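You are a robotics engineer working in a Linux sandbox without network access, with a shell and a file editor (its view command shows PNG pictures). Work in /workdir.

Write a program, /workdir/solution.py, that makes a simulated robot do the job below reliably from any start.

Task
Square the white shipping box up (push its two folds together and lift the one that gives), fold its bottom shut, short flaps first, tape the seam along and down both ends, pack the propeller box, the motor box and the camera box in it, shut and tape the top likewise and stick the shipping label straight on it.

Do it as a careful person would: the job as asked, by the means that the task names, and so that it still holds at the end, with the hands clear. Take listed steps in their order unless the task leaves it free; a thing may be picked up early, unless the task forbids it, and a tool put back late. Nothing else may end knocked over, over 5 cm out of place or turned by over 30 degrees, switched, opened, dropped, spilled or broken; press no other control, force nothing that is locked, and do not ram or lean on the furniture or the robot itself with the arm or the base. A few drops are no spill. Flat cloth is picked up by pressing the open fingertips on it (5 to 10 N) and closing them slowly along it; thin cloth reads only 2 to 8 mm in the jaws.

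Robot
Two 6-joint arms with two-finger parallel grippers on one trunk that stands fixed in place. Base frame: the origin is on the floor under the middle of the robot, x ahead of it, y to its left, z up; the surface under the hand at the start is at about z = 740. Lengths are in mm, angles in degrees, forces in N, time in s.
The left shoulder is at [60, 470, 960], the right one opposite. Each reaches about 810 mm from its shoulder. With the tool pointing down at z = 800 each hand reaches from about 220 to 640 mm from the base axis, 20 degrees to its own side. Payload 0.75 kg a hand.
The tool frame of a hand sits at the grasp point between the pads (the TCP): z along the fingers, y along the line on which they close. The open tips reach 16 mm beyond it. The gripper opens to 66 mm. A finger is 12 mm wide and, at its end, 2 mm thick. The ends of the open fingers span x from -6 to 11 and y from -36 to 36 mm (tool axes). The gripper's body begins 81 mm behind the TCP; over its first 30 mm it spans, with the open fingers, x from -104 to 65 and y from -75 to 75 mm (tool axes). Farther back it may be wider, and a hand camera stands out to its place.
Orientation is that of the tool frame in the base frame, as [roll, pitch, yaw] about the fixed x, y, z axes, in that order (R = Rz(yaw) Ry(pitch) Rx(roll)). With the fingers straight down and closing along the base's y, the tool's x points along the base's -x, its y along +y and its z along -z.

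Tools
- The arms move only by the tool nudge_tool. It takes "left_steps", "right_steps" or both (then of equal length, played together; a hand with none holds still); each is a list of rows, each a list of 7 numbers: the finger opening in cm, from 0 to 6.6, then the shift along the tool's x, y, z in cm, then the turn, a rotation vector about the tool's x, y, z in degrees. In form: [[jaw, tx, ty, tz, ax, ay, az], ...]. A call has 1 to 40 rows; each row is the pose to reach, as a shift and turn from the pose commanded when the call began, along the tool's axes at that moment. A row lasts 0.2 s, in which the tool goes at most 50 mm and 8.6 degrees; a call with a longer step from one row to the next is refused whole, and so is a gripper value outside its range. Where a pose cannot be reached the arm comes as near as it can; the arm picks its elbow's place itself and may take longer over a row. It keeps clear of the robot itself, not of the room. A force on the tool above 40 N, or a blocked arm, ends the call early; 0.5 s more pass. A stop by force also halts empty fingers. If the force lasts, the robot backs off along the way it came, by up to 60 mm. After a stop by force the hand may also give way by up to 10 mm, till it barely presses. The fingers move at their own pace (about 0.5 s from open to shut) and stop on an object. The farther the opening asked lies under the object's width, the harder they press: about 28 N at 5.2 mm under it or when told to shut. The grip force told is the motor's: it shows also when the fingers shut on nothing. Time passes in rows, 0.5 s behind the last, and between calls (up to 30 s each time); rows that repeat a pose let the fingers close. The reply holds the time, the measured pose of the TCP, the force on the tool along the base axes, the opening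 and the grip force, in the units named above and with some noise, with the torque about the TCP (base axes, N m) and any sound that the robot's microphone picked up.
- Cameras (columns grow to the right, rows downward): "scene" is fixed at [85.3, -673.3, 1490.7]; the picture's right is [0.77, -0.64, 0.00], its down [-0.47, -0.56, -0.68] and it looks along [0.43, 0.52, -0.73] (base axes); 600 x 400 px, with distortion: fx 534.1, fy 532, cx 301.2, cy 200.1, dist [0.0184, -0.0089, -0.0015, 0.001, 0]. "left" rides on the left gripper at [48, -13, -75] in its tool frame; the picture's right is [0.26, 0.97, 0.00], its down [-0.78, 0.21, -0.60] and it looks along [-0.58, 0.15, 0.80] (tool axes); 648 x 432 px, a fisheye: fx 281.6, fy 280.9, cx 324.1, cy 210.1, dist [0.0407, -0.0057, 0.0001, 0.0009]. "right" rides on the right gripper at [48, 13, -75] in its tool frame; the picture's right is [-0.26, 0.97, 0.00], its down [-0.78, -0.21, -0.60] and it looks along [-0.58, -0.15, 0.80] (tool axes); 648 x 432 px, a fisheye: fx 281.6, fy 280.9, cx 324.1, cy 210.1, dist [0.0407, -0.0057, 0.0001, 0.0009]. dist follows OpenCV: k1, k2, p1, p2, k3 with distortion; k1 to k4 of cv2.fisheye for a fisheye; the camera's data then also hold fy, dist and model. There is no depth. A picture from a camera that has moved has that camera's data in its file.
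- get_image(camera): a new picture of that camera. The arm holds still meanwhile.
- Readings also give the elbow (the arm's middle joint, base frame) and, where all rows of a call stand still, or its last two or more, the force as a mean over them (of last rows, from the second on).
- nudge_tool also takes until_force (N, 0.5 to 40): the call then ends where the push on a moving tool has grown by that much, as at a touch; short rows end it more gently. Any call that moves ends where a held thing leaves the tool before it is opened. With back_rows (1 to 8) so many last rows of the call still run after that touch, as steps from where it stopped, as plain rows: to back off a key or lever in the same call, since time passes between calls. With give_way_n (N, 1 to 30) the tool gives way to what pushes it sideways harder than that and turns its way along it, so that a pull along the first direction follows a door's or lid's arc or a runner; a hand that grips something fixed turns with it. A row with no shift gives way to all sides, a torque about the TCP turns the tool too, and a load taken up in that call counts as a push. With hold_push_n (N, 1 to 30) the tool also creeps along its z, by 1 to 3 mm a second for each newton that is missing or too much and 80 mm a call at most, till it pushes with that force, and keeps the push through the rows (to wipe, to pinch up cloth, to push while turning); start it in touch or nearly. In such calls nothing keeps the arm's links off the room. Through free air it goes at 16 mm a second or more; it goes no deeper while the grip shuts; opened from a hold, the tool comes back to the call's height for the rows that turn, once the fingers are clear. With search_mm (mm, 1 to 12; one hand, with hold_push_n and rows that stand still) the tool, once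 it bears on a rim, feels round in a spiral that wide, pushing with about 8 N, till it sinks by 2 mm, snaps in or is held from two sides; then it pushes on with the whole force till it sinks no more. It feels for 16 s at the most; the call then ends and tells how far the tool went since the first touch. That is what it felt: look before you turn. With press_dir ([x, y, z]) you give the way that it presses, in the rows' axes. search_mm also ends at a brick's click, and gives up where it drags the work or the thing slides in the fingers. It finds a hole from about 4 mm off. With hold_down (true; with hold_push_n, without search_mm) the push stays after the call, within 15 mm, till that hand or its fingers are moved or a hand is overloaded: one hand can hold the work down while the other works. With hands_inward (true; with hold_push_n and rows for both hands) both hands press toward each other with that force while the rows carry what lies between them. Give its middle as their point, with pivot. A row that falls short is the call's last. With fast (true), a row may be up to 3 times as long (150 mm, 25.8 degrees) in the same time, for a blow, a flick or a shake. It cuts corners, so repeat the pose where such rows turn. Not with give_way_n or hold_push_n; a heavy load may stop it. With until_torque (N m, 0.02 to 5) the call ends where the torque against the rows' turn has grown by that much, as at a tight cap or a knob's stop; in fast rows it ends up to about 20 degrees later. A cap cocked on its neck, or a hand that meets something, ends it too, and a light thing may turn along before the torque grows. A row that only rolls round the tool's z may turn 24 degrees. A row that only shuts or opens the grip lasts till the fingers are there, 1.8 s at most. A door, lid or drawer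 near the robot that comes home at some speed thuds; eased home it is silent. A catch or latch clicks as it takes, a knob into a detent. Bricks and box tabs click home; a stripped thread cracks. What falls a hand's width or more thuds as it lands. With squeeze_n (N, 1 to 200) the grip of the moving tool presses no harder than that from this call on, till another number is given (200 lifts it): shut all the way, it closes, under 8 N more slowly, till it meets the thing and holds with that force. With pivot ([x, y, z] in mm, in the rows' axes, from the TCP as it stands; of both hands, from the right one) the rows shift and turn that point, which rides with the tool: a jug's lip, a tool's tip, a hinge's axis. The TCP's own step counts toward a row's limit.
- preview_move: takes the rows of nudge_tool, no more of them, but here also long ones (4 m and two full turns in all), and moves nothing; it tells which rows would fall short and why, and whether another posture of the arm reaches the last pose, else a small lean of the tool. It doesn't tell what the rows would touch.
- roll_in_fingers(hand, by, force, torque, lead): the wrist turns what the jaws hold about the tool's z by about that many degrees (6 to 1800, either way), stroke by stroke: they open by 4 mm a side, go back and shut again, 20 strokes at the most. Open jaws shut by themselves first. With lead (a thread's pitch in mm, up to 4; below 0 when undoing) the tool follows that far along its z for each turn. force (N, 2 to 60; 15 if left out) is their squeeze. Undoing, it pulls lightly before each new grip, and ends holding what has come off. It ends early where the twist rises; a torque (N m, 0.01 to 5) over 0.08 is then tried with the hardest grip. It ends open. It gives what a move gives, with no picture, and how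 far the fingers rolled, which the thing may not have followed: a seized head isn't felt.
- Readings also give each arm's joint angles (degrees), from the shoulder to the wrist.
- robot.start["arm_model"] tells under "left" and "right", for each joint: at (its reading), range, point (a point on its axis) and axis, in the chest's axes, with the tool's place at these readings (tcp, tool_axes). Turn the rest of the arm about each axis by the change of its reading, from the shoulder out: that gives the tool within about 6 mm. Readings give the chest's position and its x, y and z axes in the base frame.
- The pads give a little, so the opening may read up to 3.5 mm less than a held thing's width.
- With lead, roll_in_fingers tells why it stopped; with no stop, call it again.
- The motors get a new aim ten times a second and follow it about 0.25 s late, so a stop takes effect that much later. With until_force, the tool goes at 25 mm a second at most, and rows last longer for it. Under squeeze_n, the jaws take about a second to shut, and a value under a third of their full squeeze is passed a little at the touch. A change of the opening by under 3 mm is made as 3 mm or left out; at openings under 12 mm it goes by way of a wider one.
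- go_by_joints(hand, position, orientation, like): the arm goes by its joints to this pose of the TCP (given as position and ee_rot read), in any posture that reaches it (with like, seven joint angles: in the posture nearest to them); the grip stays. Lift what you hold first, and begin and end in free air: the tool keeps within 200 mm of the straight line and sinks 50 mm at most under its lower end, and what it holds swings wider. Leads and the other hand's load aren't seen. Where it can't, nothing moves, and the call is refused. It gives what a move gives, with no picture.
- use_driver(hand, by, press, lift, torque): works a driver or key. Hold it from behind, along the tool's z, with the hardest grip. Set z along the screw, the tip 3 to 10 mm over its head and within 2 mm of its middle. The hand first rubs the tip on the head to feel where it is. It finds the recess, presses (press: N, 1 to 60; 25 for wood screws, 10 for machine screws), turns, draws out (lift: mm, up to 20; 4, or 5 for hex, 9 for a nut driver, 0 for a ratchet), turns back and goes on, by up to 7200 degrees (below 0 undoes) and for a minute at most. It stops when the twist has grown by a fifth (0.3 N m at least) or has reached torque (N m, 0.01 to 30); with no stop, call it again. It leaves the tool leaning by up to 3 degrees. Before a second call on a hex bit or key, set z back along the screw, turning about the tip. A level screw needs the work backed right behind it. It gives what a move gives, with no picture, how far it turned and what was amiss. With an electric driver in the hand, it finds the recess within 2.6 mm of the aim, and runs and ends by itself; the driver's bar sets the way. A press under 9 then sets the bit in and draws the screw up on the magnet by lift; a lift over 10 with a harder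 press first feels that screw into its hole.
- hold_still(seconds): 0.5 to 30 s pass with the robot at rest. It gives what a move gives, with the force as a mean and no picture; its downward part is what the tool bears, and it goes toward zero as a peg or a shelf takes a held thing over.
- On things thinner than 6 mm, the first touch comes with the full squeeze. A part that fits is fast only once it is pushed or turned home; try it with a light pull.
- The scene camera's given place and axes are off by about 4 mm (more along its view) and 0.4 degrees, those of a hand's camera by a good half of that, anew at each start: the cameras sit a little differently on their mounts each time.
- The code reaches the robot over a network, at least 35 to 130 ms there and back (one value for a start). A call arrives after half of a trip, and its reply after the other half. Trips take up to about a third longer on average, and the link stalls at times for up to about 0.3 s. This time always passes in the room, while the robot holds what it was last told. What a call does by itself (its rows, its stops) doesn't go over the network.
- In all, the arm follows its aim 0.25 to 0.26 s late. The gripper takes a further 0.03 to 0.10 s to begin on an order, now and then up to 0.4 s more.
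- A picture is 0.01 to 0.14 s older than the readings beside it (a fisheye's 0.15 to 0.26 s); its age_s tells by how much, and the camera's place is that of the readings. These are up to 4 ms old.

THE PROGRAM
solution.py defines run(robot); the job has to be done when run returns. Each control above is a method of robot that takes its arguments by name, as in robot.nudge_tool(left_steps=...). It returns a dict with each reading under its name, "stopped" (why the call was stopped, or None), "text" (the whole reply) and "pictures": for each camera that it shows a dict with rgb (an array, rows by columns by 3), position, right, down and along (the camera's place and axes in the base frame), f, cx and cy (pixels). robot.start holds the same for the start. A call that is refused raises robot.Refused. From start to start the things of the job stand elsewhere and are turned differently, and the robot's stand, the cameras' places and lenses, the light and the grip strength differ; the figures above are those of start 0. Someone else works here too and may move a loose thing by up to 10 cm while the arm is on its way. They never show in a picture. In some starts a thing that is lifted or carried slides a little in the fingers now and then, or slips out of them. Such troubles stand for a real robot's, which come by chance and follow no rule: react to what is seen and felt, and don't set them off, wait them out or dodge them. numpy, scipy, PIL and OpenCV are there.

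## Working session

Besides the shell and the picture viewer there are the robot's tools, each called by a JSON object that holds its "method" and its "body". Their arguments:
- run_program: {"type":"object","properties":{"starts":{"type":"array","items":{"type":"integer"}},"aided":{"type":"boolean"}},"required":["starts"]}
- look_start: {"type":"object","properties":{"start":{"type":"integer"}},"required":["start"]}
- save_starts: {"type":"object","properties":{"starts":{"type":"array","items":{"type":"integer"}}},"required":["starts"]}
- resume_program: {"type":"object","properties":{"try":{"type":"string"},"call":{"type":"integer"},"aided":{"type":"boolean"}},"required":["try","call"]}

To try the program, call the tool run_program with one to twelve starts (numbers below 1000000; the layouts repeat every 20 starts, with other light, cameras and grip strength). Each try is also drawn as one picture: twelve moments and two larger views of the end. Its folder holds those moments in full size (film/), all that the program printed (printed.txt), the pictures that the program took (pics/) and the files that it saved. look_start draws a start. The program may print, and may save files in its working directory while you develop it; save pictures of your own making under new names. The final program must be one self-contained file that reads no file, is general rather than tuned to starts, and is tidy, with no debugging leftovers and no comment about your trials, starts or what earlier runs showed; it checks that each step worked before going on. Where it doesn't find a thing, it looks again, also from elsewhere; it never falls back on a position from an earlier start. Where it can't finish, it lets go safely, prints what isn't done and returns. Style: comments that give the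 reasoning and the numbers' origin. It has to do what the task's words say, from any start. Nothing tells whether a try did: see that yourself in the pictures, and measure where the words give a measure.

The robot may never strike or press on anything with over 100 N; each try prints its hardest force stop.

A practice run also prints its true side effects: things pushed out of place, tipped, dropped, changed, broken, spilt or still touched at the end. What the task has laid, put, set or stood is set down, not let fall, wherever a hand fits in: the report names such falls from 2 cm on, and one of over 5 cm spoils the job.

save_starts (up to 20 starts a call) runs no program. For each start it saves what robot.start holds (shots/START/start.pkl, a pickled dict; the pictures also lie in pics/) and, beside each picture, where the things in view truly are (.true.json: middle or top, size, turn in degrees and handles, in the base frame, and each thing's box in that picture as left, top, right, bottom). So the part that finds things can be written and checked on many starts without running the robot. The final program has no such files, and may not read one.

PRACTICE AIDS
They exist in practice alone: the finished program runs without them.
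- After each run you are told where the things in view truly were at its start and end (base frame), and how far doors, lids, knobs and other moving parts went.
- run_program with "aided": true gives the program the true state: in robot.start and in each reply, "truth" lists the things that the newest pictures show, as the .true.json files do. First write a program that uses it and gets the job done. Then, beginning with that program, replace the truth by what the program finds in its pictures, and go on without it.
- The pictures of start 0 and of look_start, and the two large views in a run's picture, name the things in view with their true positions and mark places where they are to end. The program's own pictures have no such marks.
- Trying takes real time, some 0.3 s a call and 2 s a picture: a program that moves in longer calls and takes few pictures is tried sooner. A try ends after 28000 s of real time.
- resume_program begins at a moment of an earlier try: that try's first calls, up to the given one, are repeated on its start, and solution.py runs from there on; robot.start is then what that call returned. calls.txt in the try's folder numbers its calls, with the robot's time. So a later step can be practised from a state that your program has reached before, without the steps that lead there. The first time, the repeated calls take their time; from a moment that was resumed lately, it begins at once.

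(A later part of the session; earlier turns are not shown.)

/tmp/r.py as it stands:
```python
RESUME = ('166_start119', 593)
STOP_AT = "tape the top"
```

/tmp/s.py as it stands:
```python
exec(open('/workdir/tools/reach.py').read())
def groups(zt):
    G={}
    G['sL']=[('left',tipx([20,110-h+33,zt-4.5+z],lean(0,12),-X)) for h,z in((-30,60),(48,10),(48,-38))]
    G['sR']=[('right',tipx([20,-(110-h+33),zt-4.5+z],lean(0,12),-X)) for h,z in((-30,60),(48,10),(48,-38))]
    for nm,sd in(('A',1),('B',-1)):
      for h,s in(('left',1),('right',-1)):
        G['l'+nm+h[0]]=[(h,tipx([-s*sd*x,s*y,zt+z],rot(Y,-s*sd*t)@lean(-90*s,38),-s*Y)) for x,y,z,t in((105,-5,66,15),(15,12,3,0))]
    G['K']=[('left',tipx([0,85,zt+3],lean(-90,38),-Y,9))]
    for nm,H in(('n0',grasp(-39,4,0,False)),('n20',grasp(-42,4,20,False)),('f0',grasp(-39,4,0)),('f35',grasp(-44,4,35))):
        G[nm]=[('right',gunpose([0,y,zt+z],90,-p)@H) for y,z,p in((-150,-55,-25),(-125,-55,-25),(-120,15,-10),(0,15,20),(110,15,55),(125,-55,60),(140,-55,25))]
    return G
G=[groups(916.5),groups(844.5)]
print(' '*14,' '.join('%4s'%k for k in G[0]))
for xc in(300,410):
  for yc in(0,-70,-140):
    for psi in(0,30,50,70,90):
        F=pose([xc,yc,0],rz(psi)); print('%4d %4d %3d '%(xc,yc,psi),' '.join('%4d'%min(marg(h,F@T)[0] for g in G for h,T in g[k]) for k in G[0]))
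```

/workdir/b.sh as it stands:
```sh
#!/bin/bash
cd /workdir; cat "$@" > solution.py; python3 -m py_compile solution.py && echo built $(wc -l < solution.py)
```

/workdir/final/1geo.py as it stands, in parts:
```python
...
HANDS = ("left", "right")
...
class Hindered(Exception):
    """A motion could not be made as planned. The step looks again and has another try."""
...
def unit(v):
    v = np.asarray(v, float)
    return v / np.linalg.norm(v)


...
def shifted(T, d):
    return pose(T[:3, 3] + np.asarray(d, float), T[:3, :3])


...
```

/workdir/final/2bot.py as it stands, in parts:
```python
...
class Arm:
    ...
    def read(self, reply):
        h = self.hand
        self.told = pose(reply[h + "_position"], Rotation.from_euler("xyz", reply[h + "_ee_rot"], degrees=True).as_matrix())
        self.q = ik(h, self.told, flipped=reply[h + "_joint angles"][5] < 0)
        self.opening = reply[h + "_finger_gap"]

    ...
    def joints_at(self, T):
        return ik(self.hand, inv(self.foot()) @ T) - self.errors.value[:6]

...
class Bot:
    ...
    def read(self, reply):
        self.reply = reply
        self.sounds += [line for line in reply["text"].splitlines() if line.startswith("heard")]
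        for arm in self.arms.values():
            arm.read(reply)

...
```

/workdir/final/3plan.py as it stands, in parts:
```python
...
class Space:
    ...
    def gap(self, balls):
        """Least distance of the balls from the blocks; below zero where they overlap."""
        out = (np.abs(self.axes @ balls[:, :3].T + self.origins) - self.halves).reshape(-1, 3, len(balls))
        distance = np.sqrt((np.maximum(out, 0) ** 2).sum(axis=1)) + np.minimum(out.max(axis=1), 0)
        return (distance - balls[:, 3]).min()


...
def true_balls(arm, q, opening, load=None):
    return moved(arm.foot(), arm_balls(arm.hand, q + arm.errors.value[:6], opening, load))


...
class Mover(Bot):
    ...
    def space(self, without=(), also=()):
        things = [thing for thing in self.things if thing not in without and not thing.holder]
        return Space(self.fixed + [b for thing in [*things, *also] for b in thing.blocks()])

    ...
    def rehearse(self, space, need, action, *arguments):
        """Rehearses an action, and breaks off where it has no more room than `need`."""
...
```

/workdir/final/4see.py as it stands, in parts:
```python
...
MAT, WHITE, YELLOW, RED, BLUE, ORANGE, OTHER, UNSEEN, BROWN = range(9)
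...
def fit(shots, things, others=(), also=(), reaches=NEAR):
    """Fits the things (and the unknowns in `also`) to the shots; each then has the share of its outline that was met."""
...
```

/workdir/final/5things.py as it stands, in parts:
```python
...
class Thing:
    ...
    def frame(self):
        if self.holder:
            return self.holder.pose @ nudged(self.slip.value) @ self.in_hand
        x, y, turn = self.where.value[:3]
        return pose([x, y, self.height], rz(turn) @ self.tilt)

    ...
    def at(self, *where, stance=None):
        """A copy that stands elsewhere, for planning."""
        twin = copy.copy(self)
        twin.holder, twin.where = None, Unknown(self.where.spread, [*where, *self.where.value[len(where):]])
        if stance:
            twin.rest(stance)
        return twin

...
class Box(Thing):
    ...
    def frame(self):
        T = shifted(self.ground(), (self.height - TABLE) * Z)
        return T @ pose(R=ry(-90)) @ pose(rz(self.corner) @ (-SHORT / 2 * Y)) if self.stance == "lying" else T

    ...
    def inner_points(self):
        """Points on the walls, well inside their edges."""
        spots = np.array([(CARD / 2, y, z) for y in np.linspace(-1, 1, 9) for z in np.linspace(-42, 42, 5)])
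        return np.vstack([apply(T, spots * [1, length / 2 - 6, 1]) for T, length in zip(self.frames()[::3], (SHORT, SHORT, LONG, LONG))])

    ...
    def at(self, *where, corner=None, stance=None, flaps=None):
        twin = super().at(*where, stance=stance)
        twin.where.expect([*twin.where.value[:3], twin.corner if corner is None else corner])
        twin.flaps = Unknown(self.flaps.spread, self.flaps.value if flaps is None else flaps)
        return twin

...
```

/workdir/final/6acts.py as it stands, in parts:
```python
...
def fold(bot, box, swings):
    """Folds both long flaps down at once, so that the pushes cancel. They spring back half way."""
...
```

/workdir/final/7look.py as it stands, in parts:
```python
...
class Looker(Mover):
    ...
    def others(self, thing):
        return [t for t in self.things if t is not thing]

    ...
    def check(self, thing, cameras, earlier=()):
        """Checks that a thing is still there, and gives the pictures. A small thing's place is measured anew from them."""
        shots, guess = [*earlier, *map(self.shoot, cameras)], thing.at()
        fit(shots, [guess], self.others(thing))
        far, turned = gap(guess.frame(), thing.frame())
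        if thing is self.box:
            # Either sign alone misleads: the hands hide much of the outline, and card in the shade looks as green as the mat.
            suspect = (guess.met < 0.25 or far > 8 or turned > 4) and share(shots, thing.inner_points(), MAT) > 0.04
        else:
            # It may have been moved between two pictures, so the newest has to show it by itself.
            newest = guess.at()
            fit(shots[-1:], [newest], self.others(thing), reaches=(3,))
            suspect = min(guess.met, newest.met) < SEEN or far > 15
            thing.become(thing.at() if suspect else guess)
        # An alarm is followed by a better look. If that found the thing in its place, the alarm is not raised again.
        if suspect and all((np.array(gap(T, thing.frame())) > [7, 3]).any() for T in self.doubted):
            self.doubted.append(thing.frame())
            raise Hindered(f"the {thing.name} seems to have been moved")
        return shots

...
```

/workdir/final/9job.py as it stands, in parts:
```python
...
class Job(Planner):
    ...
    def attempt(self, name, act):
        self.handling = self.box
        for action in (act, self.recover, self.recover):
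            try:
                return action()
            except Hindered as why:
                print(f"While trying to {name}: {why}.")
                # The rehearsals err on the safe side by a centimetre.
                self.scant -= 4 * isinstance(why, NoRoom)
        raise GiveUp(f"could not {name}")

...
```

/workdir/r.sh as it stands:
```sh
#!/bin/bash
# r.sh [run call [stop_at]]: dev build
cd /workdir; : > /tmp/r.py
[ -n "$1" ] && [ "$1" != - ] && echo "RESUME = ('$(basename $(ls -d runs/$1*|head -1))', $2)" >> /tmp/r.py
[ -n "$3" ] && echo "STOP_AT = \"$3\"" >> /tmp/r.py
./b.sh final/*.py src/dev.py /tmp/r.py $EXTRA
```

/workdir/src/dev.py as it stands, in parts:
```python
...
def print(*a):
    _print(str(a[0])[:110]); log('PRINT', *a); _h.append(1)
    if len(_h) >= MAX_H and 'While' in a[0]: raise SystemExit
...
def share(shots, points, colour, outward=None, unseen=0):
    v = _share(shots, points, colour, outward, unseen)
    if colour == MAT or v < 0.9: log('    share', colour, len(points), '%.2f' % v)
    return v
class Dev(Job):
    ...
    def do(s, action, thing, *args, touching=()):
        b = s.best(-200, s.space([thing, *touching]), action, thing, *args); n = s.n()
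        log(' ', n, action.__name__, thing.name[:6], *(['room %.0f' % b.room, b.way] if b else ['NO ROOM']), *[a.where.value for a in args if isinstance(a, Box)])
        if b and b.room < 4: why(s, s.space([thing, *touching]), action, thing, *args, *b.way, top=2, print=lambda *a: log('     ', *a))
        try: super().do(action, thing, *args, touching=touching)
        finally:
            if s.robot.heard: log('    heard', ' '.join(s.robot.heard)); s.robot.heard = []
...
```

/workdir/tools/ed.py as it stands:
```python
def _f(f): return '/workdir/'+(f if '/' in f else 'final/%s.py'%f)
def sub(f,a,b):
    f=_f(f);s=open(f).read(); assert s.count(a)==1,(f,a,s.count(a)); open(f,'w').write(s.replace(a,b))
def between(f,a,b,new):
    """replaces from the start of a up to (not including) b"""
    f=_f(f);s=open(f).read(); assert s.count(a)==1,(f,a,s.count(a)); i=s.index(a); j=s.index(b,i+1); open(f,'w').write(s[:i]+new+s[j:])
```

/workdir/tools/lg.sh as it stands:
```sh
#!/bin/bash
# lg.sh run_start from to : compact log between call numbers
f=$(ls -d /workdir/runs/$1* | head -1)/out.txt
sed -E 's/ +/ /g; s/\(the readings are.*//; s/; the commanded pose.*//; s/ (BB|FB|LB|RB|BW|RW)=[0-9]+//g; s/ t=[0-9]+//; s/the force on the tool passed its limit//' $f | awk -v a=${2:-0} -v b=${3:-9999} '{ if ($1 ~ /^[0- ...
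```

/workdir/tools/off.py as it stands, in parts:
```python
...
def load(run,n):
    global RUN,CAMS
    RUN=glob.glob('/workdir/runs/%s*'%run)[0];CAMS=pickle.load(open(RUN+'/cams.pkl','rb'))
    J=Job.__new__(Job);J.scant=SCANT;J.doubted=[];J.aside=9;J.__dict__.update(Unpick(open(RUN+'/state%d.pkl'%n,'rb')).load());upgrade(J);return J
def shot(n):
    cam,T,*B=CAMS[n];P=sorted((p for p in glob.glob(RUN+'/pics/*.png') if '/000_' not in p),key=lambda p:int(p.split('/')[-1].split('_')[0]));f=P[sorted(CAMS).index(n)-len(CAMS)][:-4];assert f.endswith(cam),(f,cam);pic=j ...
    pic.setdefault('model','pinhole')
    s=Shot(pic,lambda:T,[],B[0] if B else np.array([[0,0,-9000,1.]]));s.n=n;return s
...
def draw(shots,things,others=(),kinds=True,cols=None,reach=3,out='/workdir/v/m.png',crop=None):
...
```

{"method": "resume_program", "body": {"try": "166_start119", "call": 593, "aided": true}}

```text
start 119: the program ran to its end; ended at 1472 s after 277 calls; force stops 1, the hardest at 40 N; side effects: none; picture: runs/168_start119/film.png
truly, at the start (base frame, mm): propeller box middle [526.0, 59.0, 755.0], turned 62.0 degrees; white shipping box inside top [444.0, -234.0, 818.0], turned -82.0 degrees; motor box middle [366.0, -2.0, 760.0], turned -138.0 degrees; camera box middle [384.0, 172.0, 757.0], turned 84.0 degrees; shipping label middle [635.0, 107.0, 815.0], turned -82.0 degrees; white shipping box left bottom flap middle [399.0, -205.0, 748.0], turned to 0.0 degrees (shut 90.0, open 0.0); white shipping box front bottom flap middle [401.0, -240.0, 742.0], turned to 0.0 degrees (shut 90.0, open 0.0); white shipping box left wall middle [483.0, -193.0, 748.0], turned to 2.0 degrees (shut 90.0, open 0.0); white shipping box back bottom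 flap middle [422.0, -389.0, 751.0], turned to 0.0 degrees (shut 90.0, open 0.0); white shipping box left top flap middle [567.0, -181.0, 748.0], turned to 0.0 degrees (shut 90.0, open 0.0); white shipping box back wall middle [510.0, -376.0, 751.0], turned to 178.0 degrees (shut 90.0, open 0.0); white shipping box front top flap middle [576.0, -215.0, 742.0], turned to 0.0 degrees (shut 90.0, open 0.0); white shipping box right bottom flap middle [431.0, -423.0, 744.0], turned to -0.0 degrees (shut 90.0, open 0.0); white shipping box right wall middle [515.0, -411.0, 744.0], turned to 2.0 degrees (shut 90.0, open 0.0); white shipping box back top flap middle [598.0, -363.0, 751.0], turned to 0.0 degrees (shut 90.0, open 0.0); white shipping box right top flap middle [599.0, -399.0, 744.0], turned to -0.0 degrees (shut 90.0, open 0.0)
truly, at the end (base frame, mm): white shipping box middle [375.0, -114.0, 792.0], turned 147.0 degrees; propeller box middle [446.0, -69.0, 762.0], turned -122.0 degrees; motor box middle [416.0, 0.0, 766.0], turned -33.0 degrees; shipping label middle [636.0, 107.0, 820.0], turned -82.0 degrees; white shipping box front top flap middle [390.0, -91.0, 869.0], turned to 46.6 degrees (shut 90.0, open 0.0); white shipping box right top flap middle [353.0, -6.0, 837.0], turned to 92.6 degrees (shut 90.0, open 0.0); white shipping box back top flap middle [438.0, -5.0, 869.0], turned to 46.2 degrees (shut 90.0, open 0.0); white shipping box left top flap middle [475.0, -90.0, 840.0], turned to 89.1 degrees (shut 90.0, open 0.0); white shipping box right wall middle [321.0, 13.0, 792.0], turned to 87.4 degrees (shut 90.0, open 0.0); white shipping box left wall middle [508.0, -109.0, 792.0], turned to 87.4 degrees (shut 90.0, open 0.0); white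 shipping box back wall middle [453.0, 18.0, 792.0], turned to 92.6 degrees (shut 90.0, open 0.0); white shipping box left bottom flap middle [475.0, -90.0, 745.0], turned to 89.7 degrees (shut 90.0, open 0.0); leaflet middle [813.0, -203.0, 873.0], turned -72.0 degrees
truly, parts that move: white shipping box left bottom flap turns from 90 (shut) to 0 (open) degrees: 0 at the start, -1.6 to 153.7 on the way, 89.7 at the end; white shipping box front bottom flap turns from 90 (shut) to 0 (open) degrees: 0 at the start, -1.2 to 90.3 on the way, 90.1 at the end; white shipping box left wall turns from 90 (shut) to 0 (open) degrees: 2 at the start, 2 to 131.9 on the way, 87.4 at the end; white shipping box back bottom flap turns from 90 (shut) to 0 (open) degrees: 0 at the start, -1.4 to 90.4 on the way, 90 at the end; white shipping box left top flap turns from 90 (shut) to 0 (open) degrees: 0 at the start, -0.1 to 151.5 on the way, 89.1 at the end; white shipping box back wall turns from 90 (shut) to 0 (open) degrees: 178 at the start, 48.1 to 178 on the way, 92.6 at the end; white shipping box front top flap turns from 90 (shut) to 0 (open) degrees: 0 at the start, -63.8 to 90.3 on the way, 46.6 at the end; white shipping box right bottom flap turns from 90 (shut) to 0 (open) degrees: -0 at the start, -0.8 to 154.3 on the way, 89.7 at the end
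While trying to pack the motor box: the camera box has left the fingers.
While trying to pack the motor box: the motor box seems to have been moved.
```

```bash
cd /workdir && W=170 tools/lg.sh 168 | head -50
```

```text
STEP 593 pack the motor box cpu=1
 593 pick camera room 10 ()
 call 606 STOP stopped in row 8 (left hand): the held thing left the tool
PRINT While trying to pack the motor box: the camera box has left the fingers.
 615 look on bottom [412.1 33.9 47.8 92.7] fl [ 2. 1. -29. -29.] met 0.73 | off [-1.9 0.8 0.2] yaw 138.0 tilt 90 BT=-29 FT=-31 LW=87
 share 4 651 0.00
 share 4 8 0.75
 663 look camera box (48, 34, 70)[] [465. 197.3 775. ] 82.9 met 0.84 | off [-1. 1.3 0. ] yaw 159.0 tilt 90
STEP 663 pack the motor box cpu=7
 663 pick camera room 24 ()
 678 put camera room 20 ()
 share 4 8 0.38
 share 4 8 0.25
 share 4 8 0.75
 share 4 8 0.88
 694 look camera box [447.8 238.9 757. ] -88.9 met 0.79 | off [-3.2 1.9 0. ] yaw -89.0 tilt 0
 694 pick camera room 13 ()
 709 put camera room 35 ()
 719 pick motor room 31 ()
PRINT While trying to pack the motor box: the motor box seems to have been moved.
 727 look on bottom [411.9 33.8 47.8 92.6] fl [ 2. 1. -29. -29.] met 0.74 | off [-2.1 0.8 0.2] yaw 138.0 tilt 90 BT=-29 FT=-31 LW=87
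 share 3 651 0.00
 share 3 8 0.88
 share 3 8 0.88
 732 look motor box [355.8 214.3 760. ] -0.9 met 0.68 | off [-3.2 2.3 0. ] yaw -91.0 tilt 0
STEP 732 pack the motor box cpu=11
 732 pick motor room 14 ()
 742 put motor room 39 ()
 751 pick motor room 31 ()
 763 stow shippi room 38 ()
 share 3 651 0.23
 780 look on bottom [411.7 33.8 47.8 92.6] fl [ 2. 1. -29. -29.] met 0.74 | off [-2.2 0.7 0.2] yaw 138.0 tilt 90 BT=-29 FT=-31 LW=87
STEP 780 pack the camera box cpu=13
 780 pick camera room 28 ()
 794 stow shippi room 50 ()
 share 4 651 0.15
 811 look on bottom [411.9 33.7 47.8 92.6] fl [ 2. 1. -29. -29.] met 0.74 | off [-2.1 0.5 0.2] yaw 138.0 tilt 90 BT=-29 FT=-31 LW=87
STEP 811 fold the top's short flaps cpu=14
 811 carry shippi room 34 ((0, 20),) [414. -45. 57. 92.6]
 831 look on bottom [413.2 -43.7 56.8 92.8] fl [ 1. 0. -27. -29.] met 0.75 | off [-1.8 2.2 0.2] yaw 147.0 tilt 90 BT=-29 FT=-31 LW=87
 831 crease shippi room 31 ((12, 22),)
 call 841 STOP stopped in row 1 (left hand): the held thing left the tool
 852 look on bottom [412.2 -45.9 56.4 92.8] fl [ 86. 86. -27. -29.] met 0.74 | off [-2.1 2.2 0.2] yaw 147.0 tilt 90 BT=-29 FT=-31 LT=89 LW=87 RT=93
STEP 852 fold the top's long flaps cpu=27
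 852 fold shippi room 39 ((35, 35),)
 870 look on bottom [411.9 -46. 56.8 92.6] fl [86. 86. 45. 47.] met 0.75 | off [-2.2 2. 0.2] yaw 147.0 tilt 90 BT=46 FT=47 LT=89 LW=87 RT=93
STEP 870 tape the top cpu=29
END 870 cpu=29
```

```bash
cd /workdir && rm -f v/m.png; cat > /tmp/a.py <<'E'
exec(open('/workdir/tools/off.py').read())
J=load('167_start113',643)
ns=[n for n in sorted(CAMS) if 640<n<657]
print([(n,CAMS[n][0]) for n in ns])
draw([shot(n) for n in ns[:9]],[J.box],[],kinds=False,cols=3)
E
python3 /tmp/a.py; grep -E '^6(4[0-9]|5[0-6]) ' runs/167_start113/calls.txt | cut -c1-220; cat final/3plan.py
```

```text
[(641, 'scene'), (642, 'left'), (643, 'right'), (647, 'left'), (648, 'right'), (649, 'scene'), (654, 'scene'), (655, 'left'), (656, 'right')]
640 1113.3 s nudge_tool
641 1113.4 s get_image
642 1113.6 s get_image
643 1113.7 s get_image
644 1116.5 s nudge_tool
645 1119.4 s nudge_tool
646 1122.4 s nudge_tool
647 1122.5 s get_image
648 1122.7 s get_image
649 1122.9 s get_image
650 1124.8 s nudge_tool
651 1127.7 s nudge_tool
652 1130.4 s nudge_tool
653 1132.9 s nudge_tool
654 1133.1 s get_image
655 1133.2 s get_image
656 1133.4 s get_image


# ---------------------------------------------------------------------------------------------------------------
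# Keeping clear. Things are blocks, the arms and what they hold are balls (x, y, z, radius).


def block(centre, size, R=None):
    return pose(centre, R), np.asarray(size, float) / 2


def moved(T, balls):
    return np.column_stack([apply(T, balls[:, :3]), balls[:, 3]])


def fill(blocks):
    """Balls that fill the blocks."""
    balls = []
    for T, half in blocks:
        r = half.min()
        spots = [np.linspace(r - h, h - r, int(np.ceil((h - r) / max(r, 19))) + 1) for h in half]
        balls += [[*apply(T, p), 1.15 * r] for p in itertools.product(*spots)]
    return np.array(balls)


class Space:
    def __init__(self, blocks):
        back = np.array([inv(T)[:3] for T, _ in blocks])
        self.axes, self.origins = back[:, :, :3].reshape(-1, 3), back[:, :, 3].reshape(-1, 1)
        self.halves = np.array([half for _, half in blocks]).reshape(-1, 1)

    def gap(self, balls):
        """Least distance of the balls from the blocks; below zero where they overlap."""
        out = (np.abs(self.axes @ balls[:, :3].T + self.origins) - self.halves).reshape(-1, 3, len(balls))
        distance = np.sqrt((np.maximum(out, 0) ** 2).sum(axis=1)) + np.minimum(out.max(axis=1), 0)
        return (distance - balls[:, 3]).min()


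# The robot's plate, which overhangs the table, and the mast on it; and the feet of the arms.
BODY = Space([block([-115, 0, 783], [600, 1400, 100]), block([-260, 0, 1300], [150, 200, 1000])])
FEET = Space([block(SHOULDER[h] - 50 * Z, [150, 150, 200]) for h in HANDS])
# In tool axes: the jaws' rail, their motor, the camera, the counterweight on the other side, the wrist; one finger.
HAND_BALLS = np.array([(0, y, -89, 24) for y in range(-56, 57, 28)] + [
    (-13, 0, -122, 35), (55, 13, -82, 18), (55, -13, -82, 18), (-50, 0, -120, 25), (-97, -22, -118, 30),
    (-97, 22, -118, 30), (-5, 0, -165, 38), (0, 0, -205, 38)], float)
FINGER_BALLS = np.array([(3, 2, 11, 5), (2, 5, -2, 9), (1, 9, -22, 16), (0, 13, -48, 25)], float)
LINK_RADIUS, LINK_BALLS, REACH = 36.0, 11, 603.0


def arm_balls(hand, q, opening, load=None):
    """Balls on upper arm and forearm, then on the hand's body, then on the fingers and on the load (in tool axes)."""
    T, points, _ = chain(hand, q)
    along = np.linspace(0, 1, 7)[:, None]
    links = np.vstack([points[1] + along[2:] * (points[2] - points[1]), points[2] + along[1:] * (points[3] - points[2])])
    finger = FINGER_BALLS + [0, opening / 2, 0, 0]
    local = np.vstack([HAND_BALLS, finger, finger * [1, -1, 1, 1]] + ([] if load is None else [load]))
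    return np.vstack([np.column_stack([links, np.full(LINK_BALLS, LINK_RADIUS)]), moved(T, local)])


def true_balls(arm, q, opening, load=None):
    return moved(arm.foot(), arm_balls(arm.hand, q + arm.errors.value[:6], opening, load))


def apart(ours, theirs):
    return (np.linalg.norm(ours[:, None, :3] - theirs[:, :3], axis=2) - ours[:, 3:] - theirs[:, 3]).min()


def body_gap(arm, q, opening, balls):
    """The robot keeps clear of its body by its readings, so that has to hold both as read and in truth."""
    true = min(BODY.gap(balls), FEET.gap(balls[LINK_BALLS:]))
    return min(true, BODY.gap(arm_balls(arm.hand, q, opening))) if true < 50 else true


class Cramped(Exception):
    """A rehearsed action has too little room."""


class Rehearsal:
    """Takes the same orders as the real bot but moves nothing: it finds the least room (mm) that an action would have."""

    def __init__(self, arms, space, need):
        self.arms, self.space, self.need, self.room = arms, space, need, np.inf
        self.jaw, self.load = {h: OPEN for h in HANDS}, {h: None for h in HANDS}
        self.at, self.q, self.balls, self.swept = {}, {}, {}, []

    def limit(self, room):
        self.room = min(self.room, room)
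        if self.room <= self.need:
            raise Cramped

    def travel(self, **poses):
        for h, T in poses.items():
            arm = self.arms[h]
            q = arm.joints_at(T)
            stretch = REACH - np.linalg.norm(T[:3, 3] - HAND * T[:3, 2] - SHOULDER[h])
            # A degree of a joint's range counts as 3 mm; the elbow's lower end is taken care of by the stretch.
            # A nearly straight wrist is to be avoided, but it still works.
            self.limit(min(stretch, 3 * (Q_MAX - q).min(), 3 * np.delete(q - Q_MIN, [2, 4]).min(), np.interp(q[4], [0, 8, 108], [-7, 0, 300])))
            balls = true_balls(arm, q, self.jaw[h], self.load[h])
            body = balls[:LINK_BALLS + len(HAND_BALLS)]
            # The balls stand out beyond the parts by some 5 mm, and fingers and load may well touch the table.
            self.limit(5 + min(self.space.gap(balls), body_gap(arm, q, self.jaw[h], balls), (body[:, 2] - body[:, 3]).min() - TABLE + 10))
            self.at[h], self.q[h], self.balls[h] = T, q, balls
            self.swept.append(balls)
        if len(self.balls) == 2:
            self.limit(10 + apart(*self.balls.values()))

    def arrive(self, thing, **poses):
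        self.travel(**poses)

    def check(self, thing, cameras, earlier):
        pass

    def pose(self, hand):
        return self.at[hand]

    def move(self, step=None, turn=None, push=None, squeeze=None, wait=None, **poses):
        paths = as_lists(poses)
        if self.at.keys() >= paths.keys():
            paths = subdivide(self.at, paths, 50, 25)
        count = len(next(iter(paths.values())))
        for k in range(count):
            now, before = {h: path[k] for h, path in paths.items()}, dict(self.q)
            if k == count - 1 or any(h not in self.at or max(np.array(gap(self.at[h], T)) / [25, 15]) > 1 for h, T in now.items()):
                self.travel(**now)
                # A wrist that whirls round passes its singularity or the end of its range.
                self.limit(min(90 - np.abs(self.q[h] - before.get(h, self.q[h])).max() for h in now))

    def jaws(self, **openings):
        self.jaw.update(openings)

    grip = jaws

    def hold(self, hand, thing, grasp):
        grasp = inv(thing.in_hand) if thing.holder else grasp
        self.load[hand] = moved(inv(grasp), thing.own_balls)
        return grasp

    bear = hold

    def release(self, hand):
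        self.load[hand] = None

    def sweep(self, balls):
        """Takes in the room that the moving box needs. Flat, it passes under the robot's plate."""
        self.limit(min(self.space.gap(balls), BODY.gap(np.vstack([balls[balls[:, 2] > TABLE + 25], [500, 0, 0, 0]]))))
        self.swept.append(balls + [0, 0, 0, 8])

    def settle(self, *hands, tolerance=None):
        pass

    def listen(self):
        pass

    def heard(self, sound):
        return sound == "rip"


class Mover(Bot):
    """Adds free travel that keeps clear of the things, of the robot's body and of the other arm."""

    def __init__(self, robot):
        super().__init__(robot)
        self.things, self.fixed = [], []
        self.chance = np.random.default_rng(0)

    def space(self, without=(), also=()):
        things = [thing for thing in self.things if thing not in without and not thing.holder]
        return Space(self.fixed + [b for thing in [*things, *also] for b in thing.blocks()])

    def pose(self, hand):
        return self.arms[hand].pose

    def load(self, hand):
        held = self.arms[hand].held
        return moved(held.in_hand, held.own_balls) if held else None

    def balls(self, hand):
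        arm = self.arms[hand]
        return true_balls(arm, arm.q, arm.opening, self.load(hand))

    def bear(self, hand, thing, grasp):
        arm = self.arms[hand]
        if arm.opening < thing.width - 8:
            raise Hindered(f"the {thing.name} is not in the fingers")
        if not thing.holder:
            thing.taken_by(arm, inv(grasp))

    def release(self, hand):
        self.arms[hand].held.set_free()

    def sweep(self, balls):
        """Only a rehearsal needs to know."""

    def rehearse(self, space, need, action, *arguments):
        """Rehearses an action, and breaks off where it has no more room than `need`."""
        rehearsal = Rehearsal(self.arms, space, need)
        try:
            action(rehearsal, *arguments)
        except Cramped:
            pass
        return rehearsal

    def route(self, hand, goal, margin=22.0):
        """Waypoints in joint space. Near its ends a route need be no clearer than the ends are; in a strait the margin shrinks."""
        arm, space, load = self.arms[hand], self.space(), self.load(hand)
        start, opening, theirs = arm.q, arm.opening, self.balls(other(hand))
        weights = vec(1, 1, 0.8, 0.35, 0.4, 0.25)

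        def length(dq):
            return np.abs(dq * weights).sum(axis=-1)

        def lever(q):
            """With this lever (mm) the load's weight would turn it between the pads."""
            if not arm.held:
                return 0
            return abs(np.cross(apply(arm.held.in_hand, arm.held.middle) - [3.5, 0, 6], fk(hand, q)[2, :3])[1])

        # The weakest grip just bears the tape gun on a lever of 45 mm; what turns there also creeps out of the fingers.
        longest = max(32, lever(start), lever(goal)) + 1

        def gaps(q):
            balls = true_balls(arm, q, opening, load)
            return vec(space.gap(balls), (balls[:, 2] - balls[:, 3]).min() - TABLE, body_gap(arm, q, opening, balls),
                       apart(balls, theirs) - 12, 99 * (lever(q) < longest))

        ends = [(q, gaps(q) - 1.5) for q in (start, goal)]

        def free(a, b):
            n = int(length(b - a) / 2) + 1
            for k in sorted(range(1, n + 1), key=lambda k: k * 0.618 % 1):
                q = a + (b - a) * k / n
                if (gaps(q) < np.minimum(margin, np.min([there + 1.2 * length(q - end) for end, there in ends], axis=0))).any():
                    return False
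            return True

        def link(a, b):
            """A free way from a to b, or None. If it can, a load goes straight: swung high, it would fall far should it slip."""
            line = [ik(hand, blend(fk(hand, a), fk(hand, b), s)) for s in np.linspace(0, 1, int(length(b - a) / 15) + 2)[1:-1]]
            line = [a, *line, b]
            smooth = all((Q_MIN < q).all() and (q < Q_MAX).all() for q in line[1:-1]) and np.abs(np.diff(line, axis=0)).max() < 60
            return next((way for way in [line] * bool(arm.held and smooth) + [[a, b]] if all(map(free, way, way[1:]))), None)

        path = link(start, goal)
        if path:
            return path
        # Two trees grow toward each other from both ends (RRT-Connect); then the path is cut short.
        low = np.maximum(np.minimum(start, goal) - vec(30, 45, 45, 40, 40, 25), Q_MIN)
        high = np.minimum(np.maximum(start, goal) + vec(30, 15, 45, 40, 40, 25), Q_MAX)
        trees = [[[start]], [[goal]]]
        for count in range(1500):
            grow, meet = trees[count % 2], trees[1 - count % 2]
            sample = self.chance.uniform(low, high)
            near = grow[length(np.array([branch[-1] for branch in grow]) - sample).argmin()]
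            new = near[-1] + min(1, self.chance.uniform(3, 40) / length(near[-1] - sample)) * (sample - near[-1])
            if not free(near[-1], new):
                continue
            grow.append(near + [new])
            mate = meet[length(np.array([branch[-1] for branch in meet]) - new).argmin()]
            if free(new, mate[-1]):
                path = (grow[-1] + mate[::-1])[::-1 if count % 2 else 1]
                for _ in range(60 if arm.held else 30):
                    i, j = sorted(self.chance.choice(len(path) - 1, 2, replace=False))
                    cut = link(*(path[k] + self.chance.uniform() * (path[k + 1] - path[k]) for k in (i, j)))
                    path = path[:i + 1] + cut + path[j + 1:] if cut else path
                return path
        if margin > 10:
            return self.route(hand, goal, margin - 7)
        raise Hindered(f"no free way for the {hand} arm")

    def travel(self, **poses):
        """Takes the hands to these poses, first the one that the other would not stand in the way of.

        Jaws that are to close do so beforehand, those that are to open afterwards.
        """
        openings = {h: self.arms[h].jaw for h in poses}
        self.grip(**{h: min(opening, self.arms[h].jaw_sent) for h, opening in openings.items()})
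        goals = {h: self.arms[h].joints_at(T) for h, T in poses.items()}
        order = sorted(poses, key=lambda h: -apart(true_balls(self.arms[h], goals[h], OPEN, self.load(h)), self.balls(other(h))))
        for h in order:
            arm, path = self.arms[h], self.route(h, goals[h])
            fine = [a + (b - a) * s for a, b in zip(path, path[1:]) for s in np.linspace(0, 1, int(2 * np.abs(b - a).max()) + 2)[1:]]
            step, turn = (25, 5) if arm.held else (40, 7.5)
            rows = [arm.q]
            for q, after in zip(fine, fine[1:]):
                far, turned = gap(fk(h, rows[-1]), fk(h, after))
                if far > step or turned > turn or np.abs(after - rows[-1]).max() > 9:
                    rows.append(q)
            arm.trim = np.zeros(6)
            self.follow({h: rows[1:] + [goals[h]]})
        self.grip(**openings)
```

View /workdir/v/m.png

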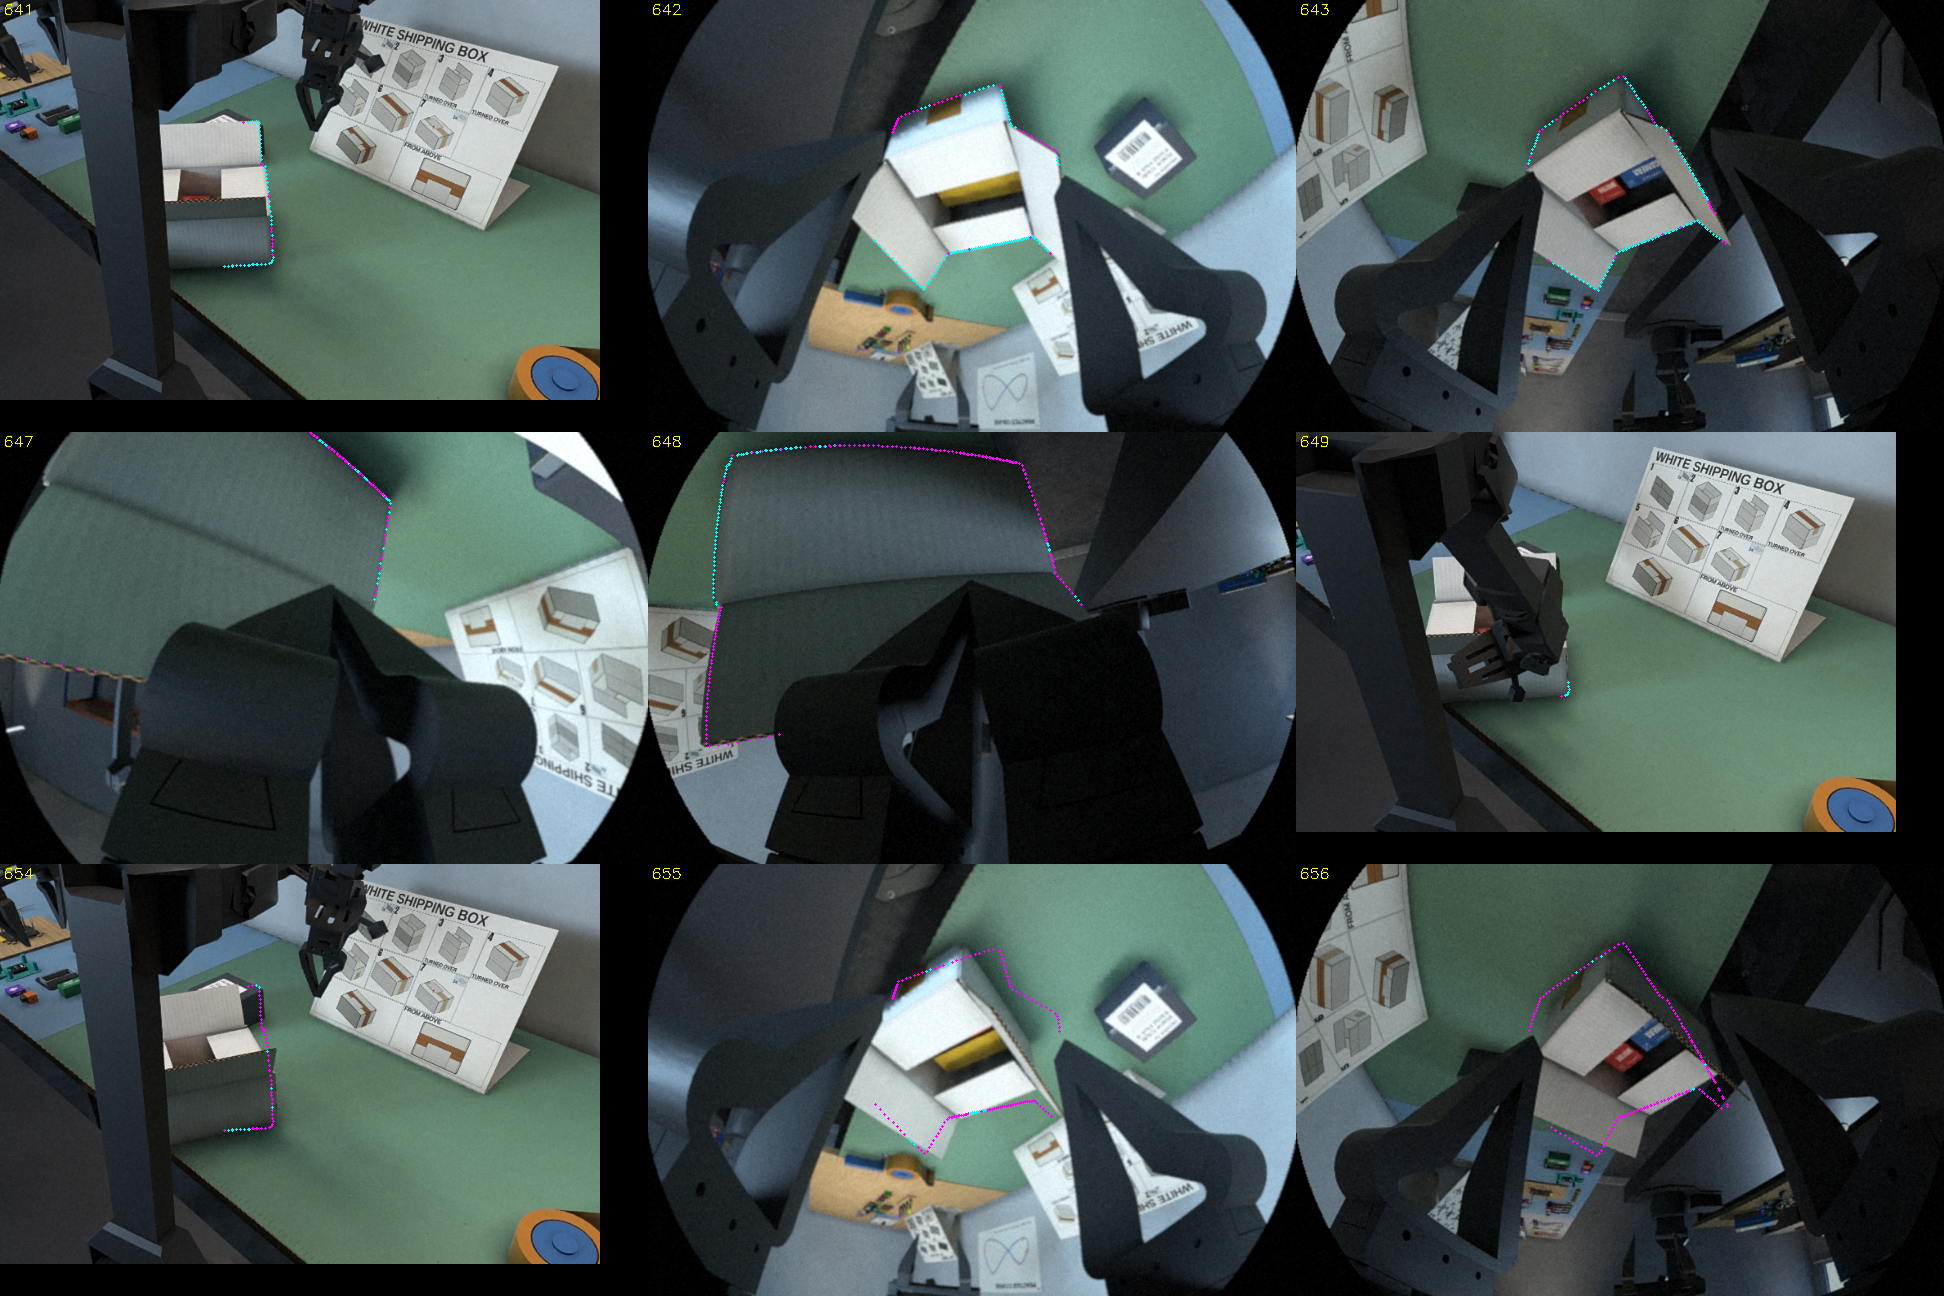

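```bash
cd /workdir && cat > /tmp/a.py <<'E'
exec(open('/workdir/tools/off.py').read())
J=load('167_start113',643)
shots=[shot(n) for n in (647,648,649)]
g=J.box.at(); fit(shots,[g],J.others(J.box)); print(g.met,gap(g.frame(),J.box.frame()),g.flaps.value,share(shots,J.box.inner_points(),MAT))
r=J.rehearse(J.space([J.box]),-99,lambda bot:None)
class R(Rehearsal):
    def arrive(s,thing,**p): super().arrive(thing,**p); raise Cramped
r=R(J.arms,J.space([J.box]),-99)
try: fold(r,J.box,(35,35))
except Cramped: pass
for h in HANDS:
    T=r.at[h];arm=J.arms[h]
    for d in (unit(Z-0.5*T[:3,2]),-T[:3,2]):
        print(h,d,[round(J.space().gap(true_balls(arm,arm.joints_at(shifted(T,s*d)),12))) for s in (0,10,20,30,40,50,60)])
E
python3 /tmp/a.py; grep -h "shipping box seems" runs/1[56]*/out.txt | sort | uniq -c; grep -l "shipping box seems" runs/1[3456]*/out.txt
```

```text
0.4421364985163205 (np.float64(5.045296320921534), np.float64(4.1199830259482)) [ 86.3  86.3 -32.  -29.2] 0.24571428571428572
left [0.  0.3 1. ] [19, 20, 20, 20, 24, 30, 38]
left [0.1 0.8 0.6] [19, 25, 29, 34, 39, 45, 52]
right [-0.  -0.3  1. ] [21, 22, 22, 22, 26, 31, 39]
right [-0.1 -0.8  0.6] [21, 27, 31, 36, 41, 47, 54]
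      1 PRINT While trying to fold the top's long flaps: the shipping box seems to have been moved.
runs/145_start42/out.txt
runs/167_start113/out.txt
```

```bash
cd /workdir && sed -n 1,75p final/1geo.py
```

```text
"""Squares up the flat shipping box, shuts and tapes its bottom, packs it, shuts and tapes its top and labels it.

Lengths are in mm, angles in degrees, forces in N. Poses are 4 x 4 matrices in the base frame.
"""
import collections
import contextlib
import copy
import functools
import itertools

import cv2
import numpy as np
from scipy.spatial.transform import Rotation

X, Y, Z = np.eye(3)
HANDS = ("left", "right")
TABLE = 740.0


class Hindered(Exception):
    """A motion could not be made as planned. The step looks again and has another try."""


class NoRoom(Hindered):
    """No way was found that has room enough."""


class GiveUp(Exception):
    """A step cannot be done."""


class Unknown:
    """Numbers that the pictures have to tell, with what is expected of them beforehand and how surely."""

    def __init__(self, spread, value=0.0):
        self.spread = np.array(spread, float)
        self.expect(value)

    def expect(self, value):
        self.value = np.zeros(len(self.spread)) + value
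        self.expected = self.value.copy()


# ---------------------------------------------------------------------------------------------------------------
# Geometry


def vec(*v):
    return np.array(v, float)


def unit(v):
    v = np.asarray(v, float)
    return v / np.linalg.norm(v)


def sin(deg):
    return np.sin(np.radians(deg))


def cos(deg):
    return np.cos(np.radians(deg))


def rx(deg):
    c, s = cos(deg), sin(deg)
    return np.array([[1, 0, 0], [0, c, -s], [0, s, c]])


def ry(deg):
    c, s = cos(deg), sin(deg)
    return np.array([[c, 0, s], [0, 1, 0], [-s, 0, c]])


def rz(deg):
```

```bash
cd /workdir && cat > /tmp/e.py <<'E'
exec(open('/workdir/tools/ed.py').read())
sub('1geo','''class GiveUp(Exception):''','''class Moved(Hindered):
    """A thing was not in its place when the hands arrived. They have not touched it."""


class GiveUp(Exception):''')
sub('7look','''raise Hindered(f"the {thing.name} seems to have been moved")''','''raise Moved(f"the {thing.name} seems to have been moved")''')
sub('9job','''                # The rehearsals err on the safe side by a centimetre.
                self.scant -= 4 * isinstance(why, NoRoom)
''','''                # The rehearsals' balls and blocks are larger than the parts, so a little less room may still do.
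                self.scant -= 4 * isinstance(why, NoRoom)
                if isinstance(why, Moved):
                    self.outcomes, self.fold_tried = [], False
''')
E
python3 /tmp/e.py; W=150 tools/lg.sh 166_start114 | grep -A6 PRINT | head -40; for s in 112 114 115 116 117 118; do W=150 tools/lg.sh 166_start$s | grep -E "tape [#+.]|room -?[0-4] |STOP.*40 N"; done
```

```text
PRINT While trying to open the flat box: the propeller box has left the fingers.
 102 look lying [ 433.6 -136.1 -19. 2.7] fl [0. 0. 0. 0.] met 0.88 | off [ 3.6 1.9 -0.2] yaw -109.0 tilt 0
 107 look propeller box [442.3 192.5 755. ] -84.6 met 0.79 | off [-0.7 2.5 0. ] yaw -85.0 tilt 0
STEP 107 open the flat box cpu=13
 107 pick propel room 17 ()
 122 put propel room 53 ()
 130 slide shippi room 24 ((0, 40, -60, 0), (0, 0, 1)) [ 406.6 -136.1 -10. 2.7]
--
PRINT While trying to pack the camera box: the camera box has left the fingers.
 518 look on bottom [360.5 -19.1 39.2 92.3] fl [ 1. 0. -29. -30.] met 0.73 | off [1.9 2.1 0.2] yaw 129.0 tilt 90 BT=-29 FT=-31 LW=87
 share 4 651 0.00
 523 look camera box [350.4 233.6 757. ] -54.6 met 0.71 | off [-0.6 1.6 0. ] yaw -54.0 tilt 0
STEP 523 pack the camera box cpu=62
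 523 pick camera room 6 ()
 539 stow shippi room 37 ()
--
PRINT The box is packed, taped and labelled.
END 784 cpu=74
 tape ###########.... ###########.... ##################################### facing 0.67 -0.47
 tape ############### ############### ##################################### facing 0.67 -0.48
 tape +###########... ###########.... ##################################### facing 0.66 -0.47
 tape +############## ############### ##################################### facing 0.66 -0.47
 tape ############... ###########.... ##################################### facing 0.66 -0.47
 tape ############### ############### ##################################### facing 0.67 -0.48
 call 157 STOP stopped in row 4 (left hand):  at 40 N 
 tape ############... ###########.... ##################################### facing 0.67 -0.47
 tape ############### ############### ##################################### facing 0.67 -0.47
 tape +###########... ###########.... ##################################### facing 0.67 -0.47
 tape +############## ############### ##################################### facing 0.67 -0.47
 175 open_up shippi room 4 ()
 tape ############... ###########.... ##################################### facing 0.67 -0.47
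 tape ############### ############### ##################################### facing 0.67 -0.48
```

```bash
cd /workdir && EXTRA="" ./r.sh
```

```text
built 2680
```

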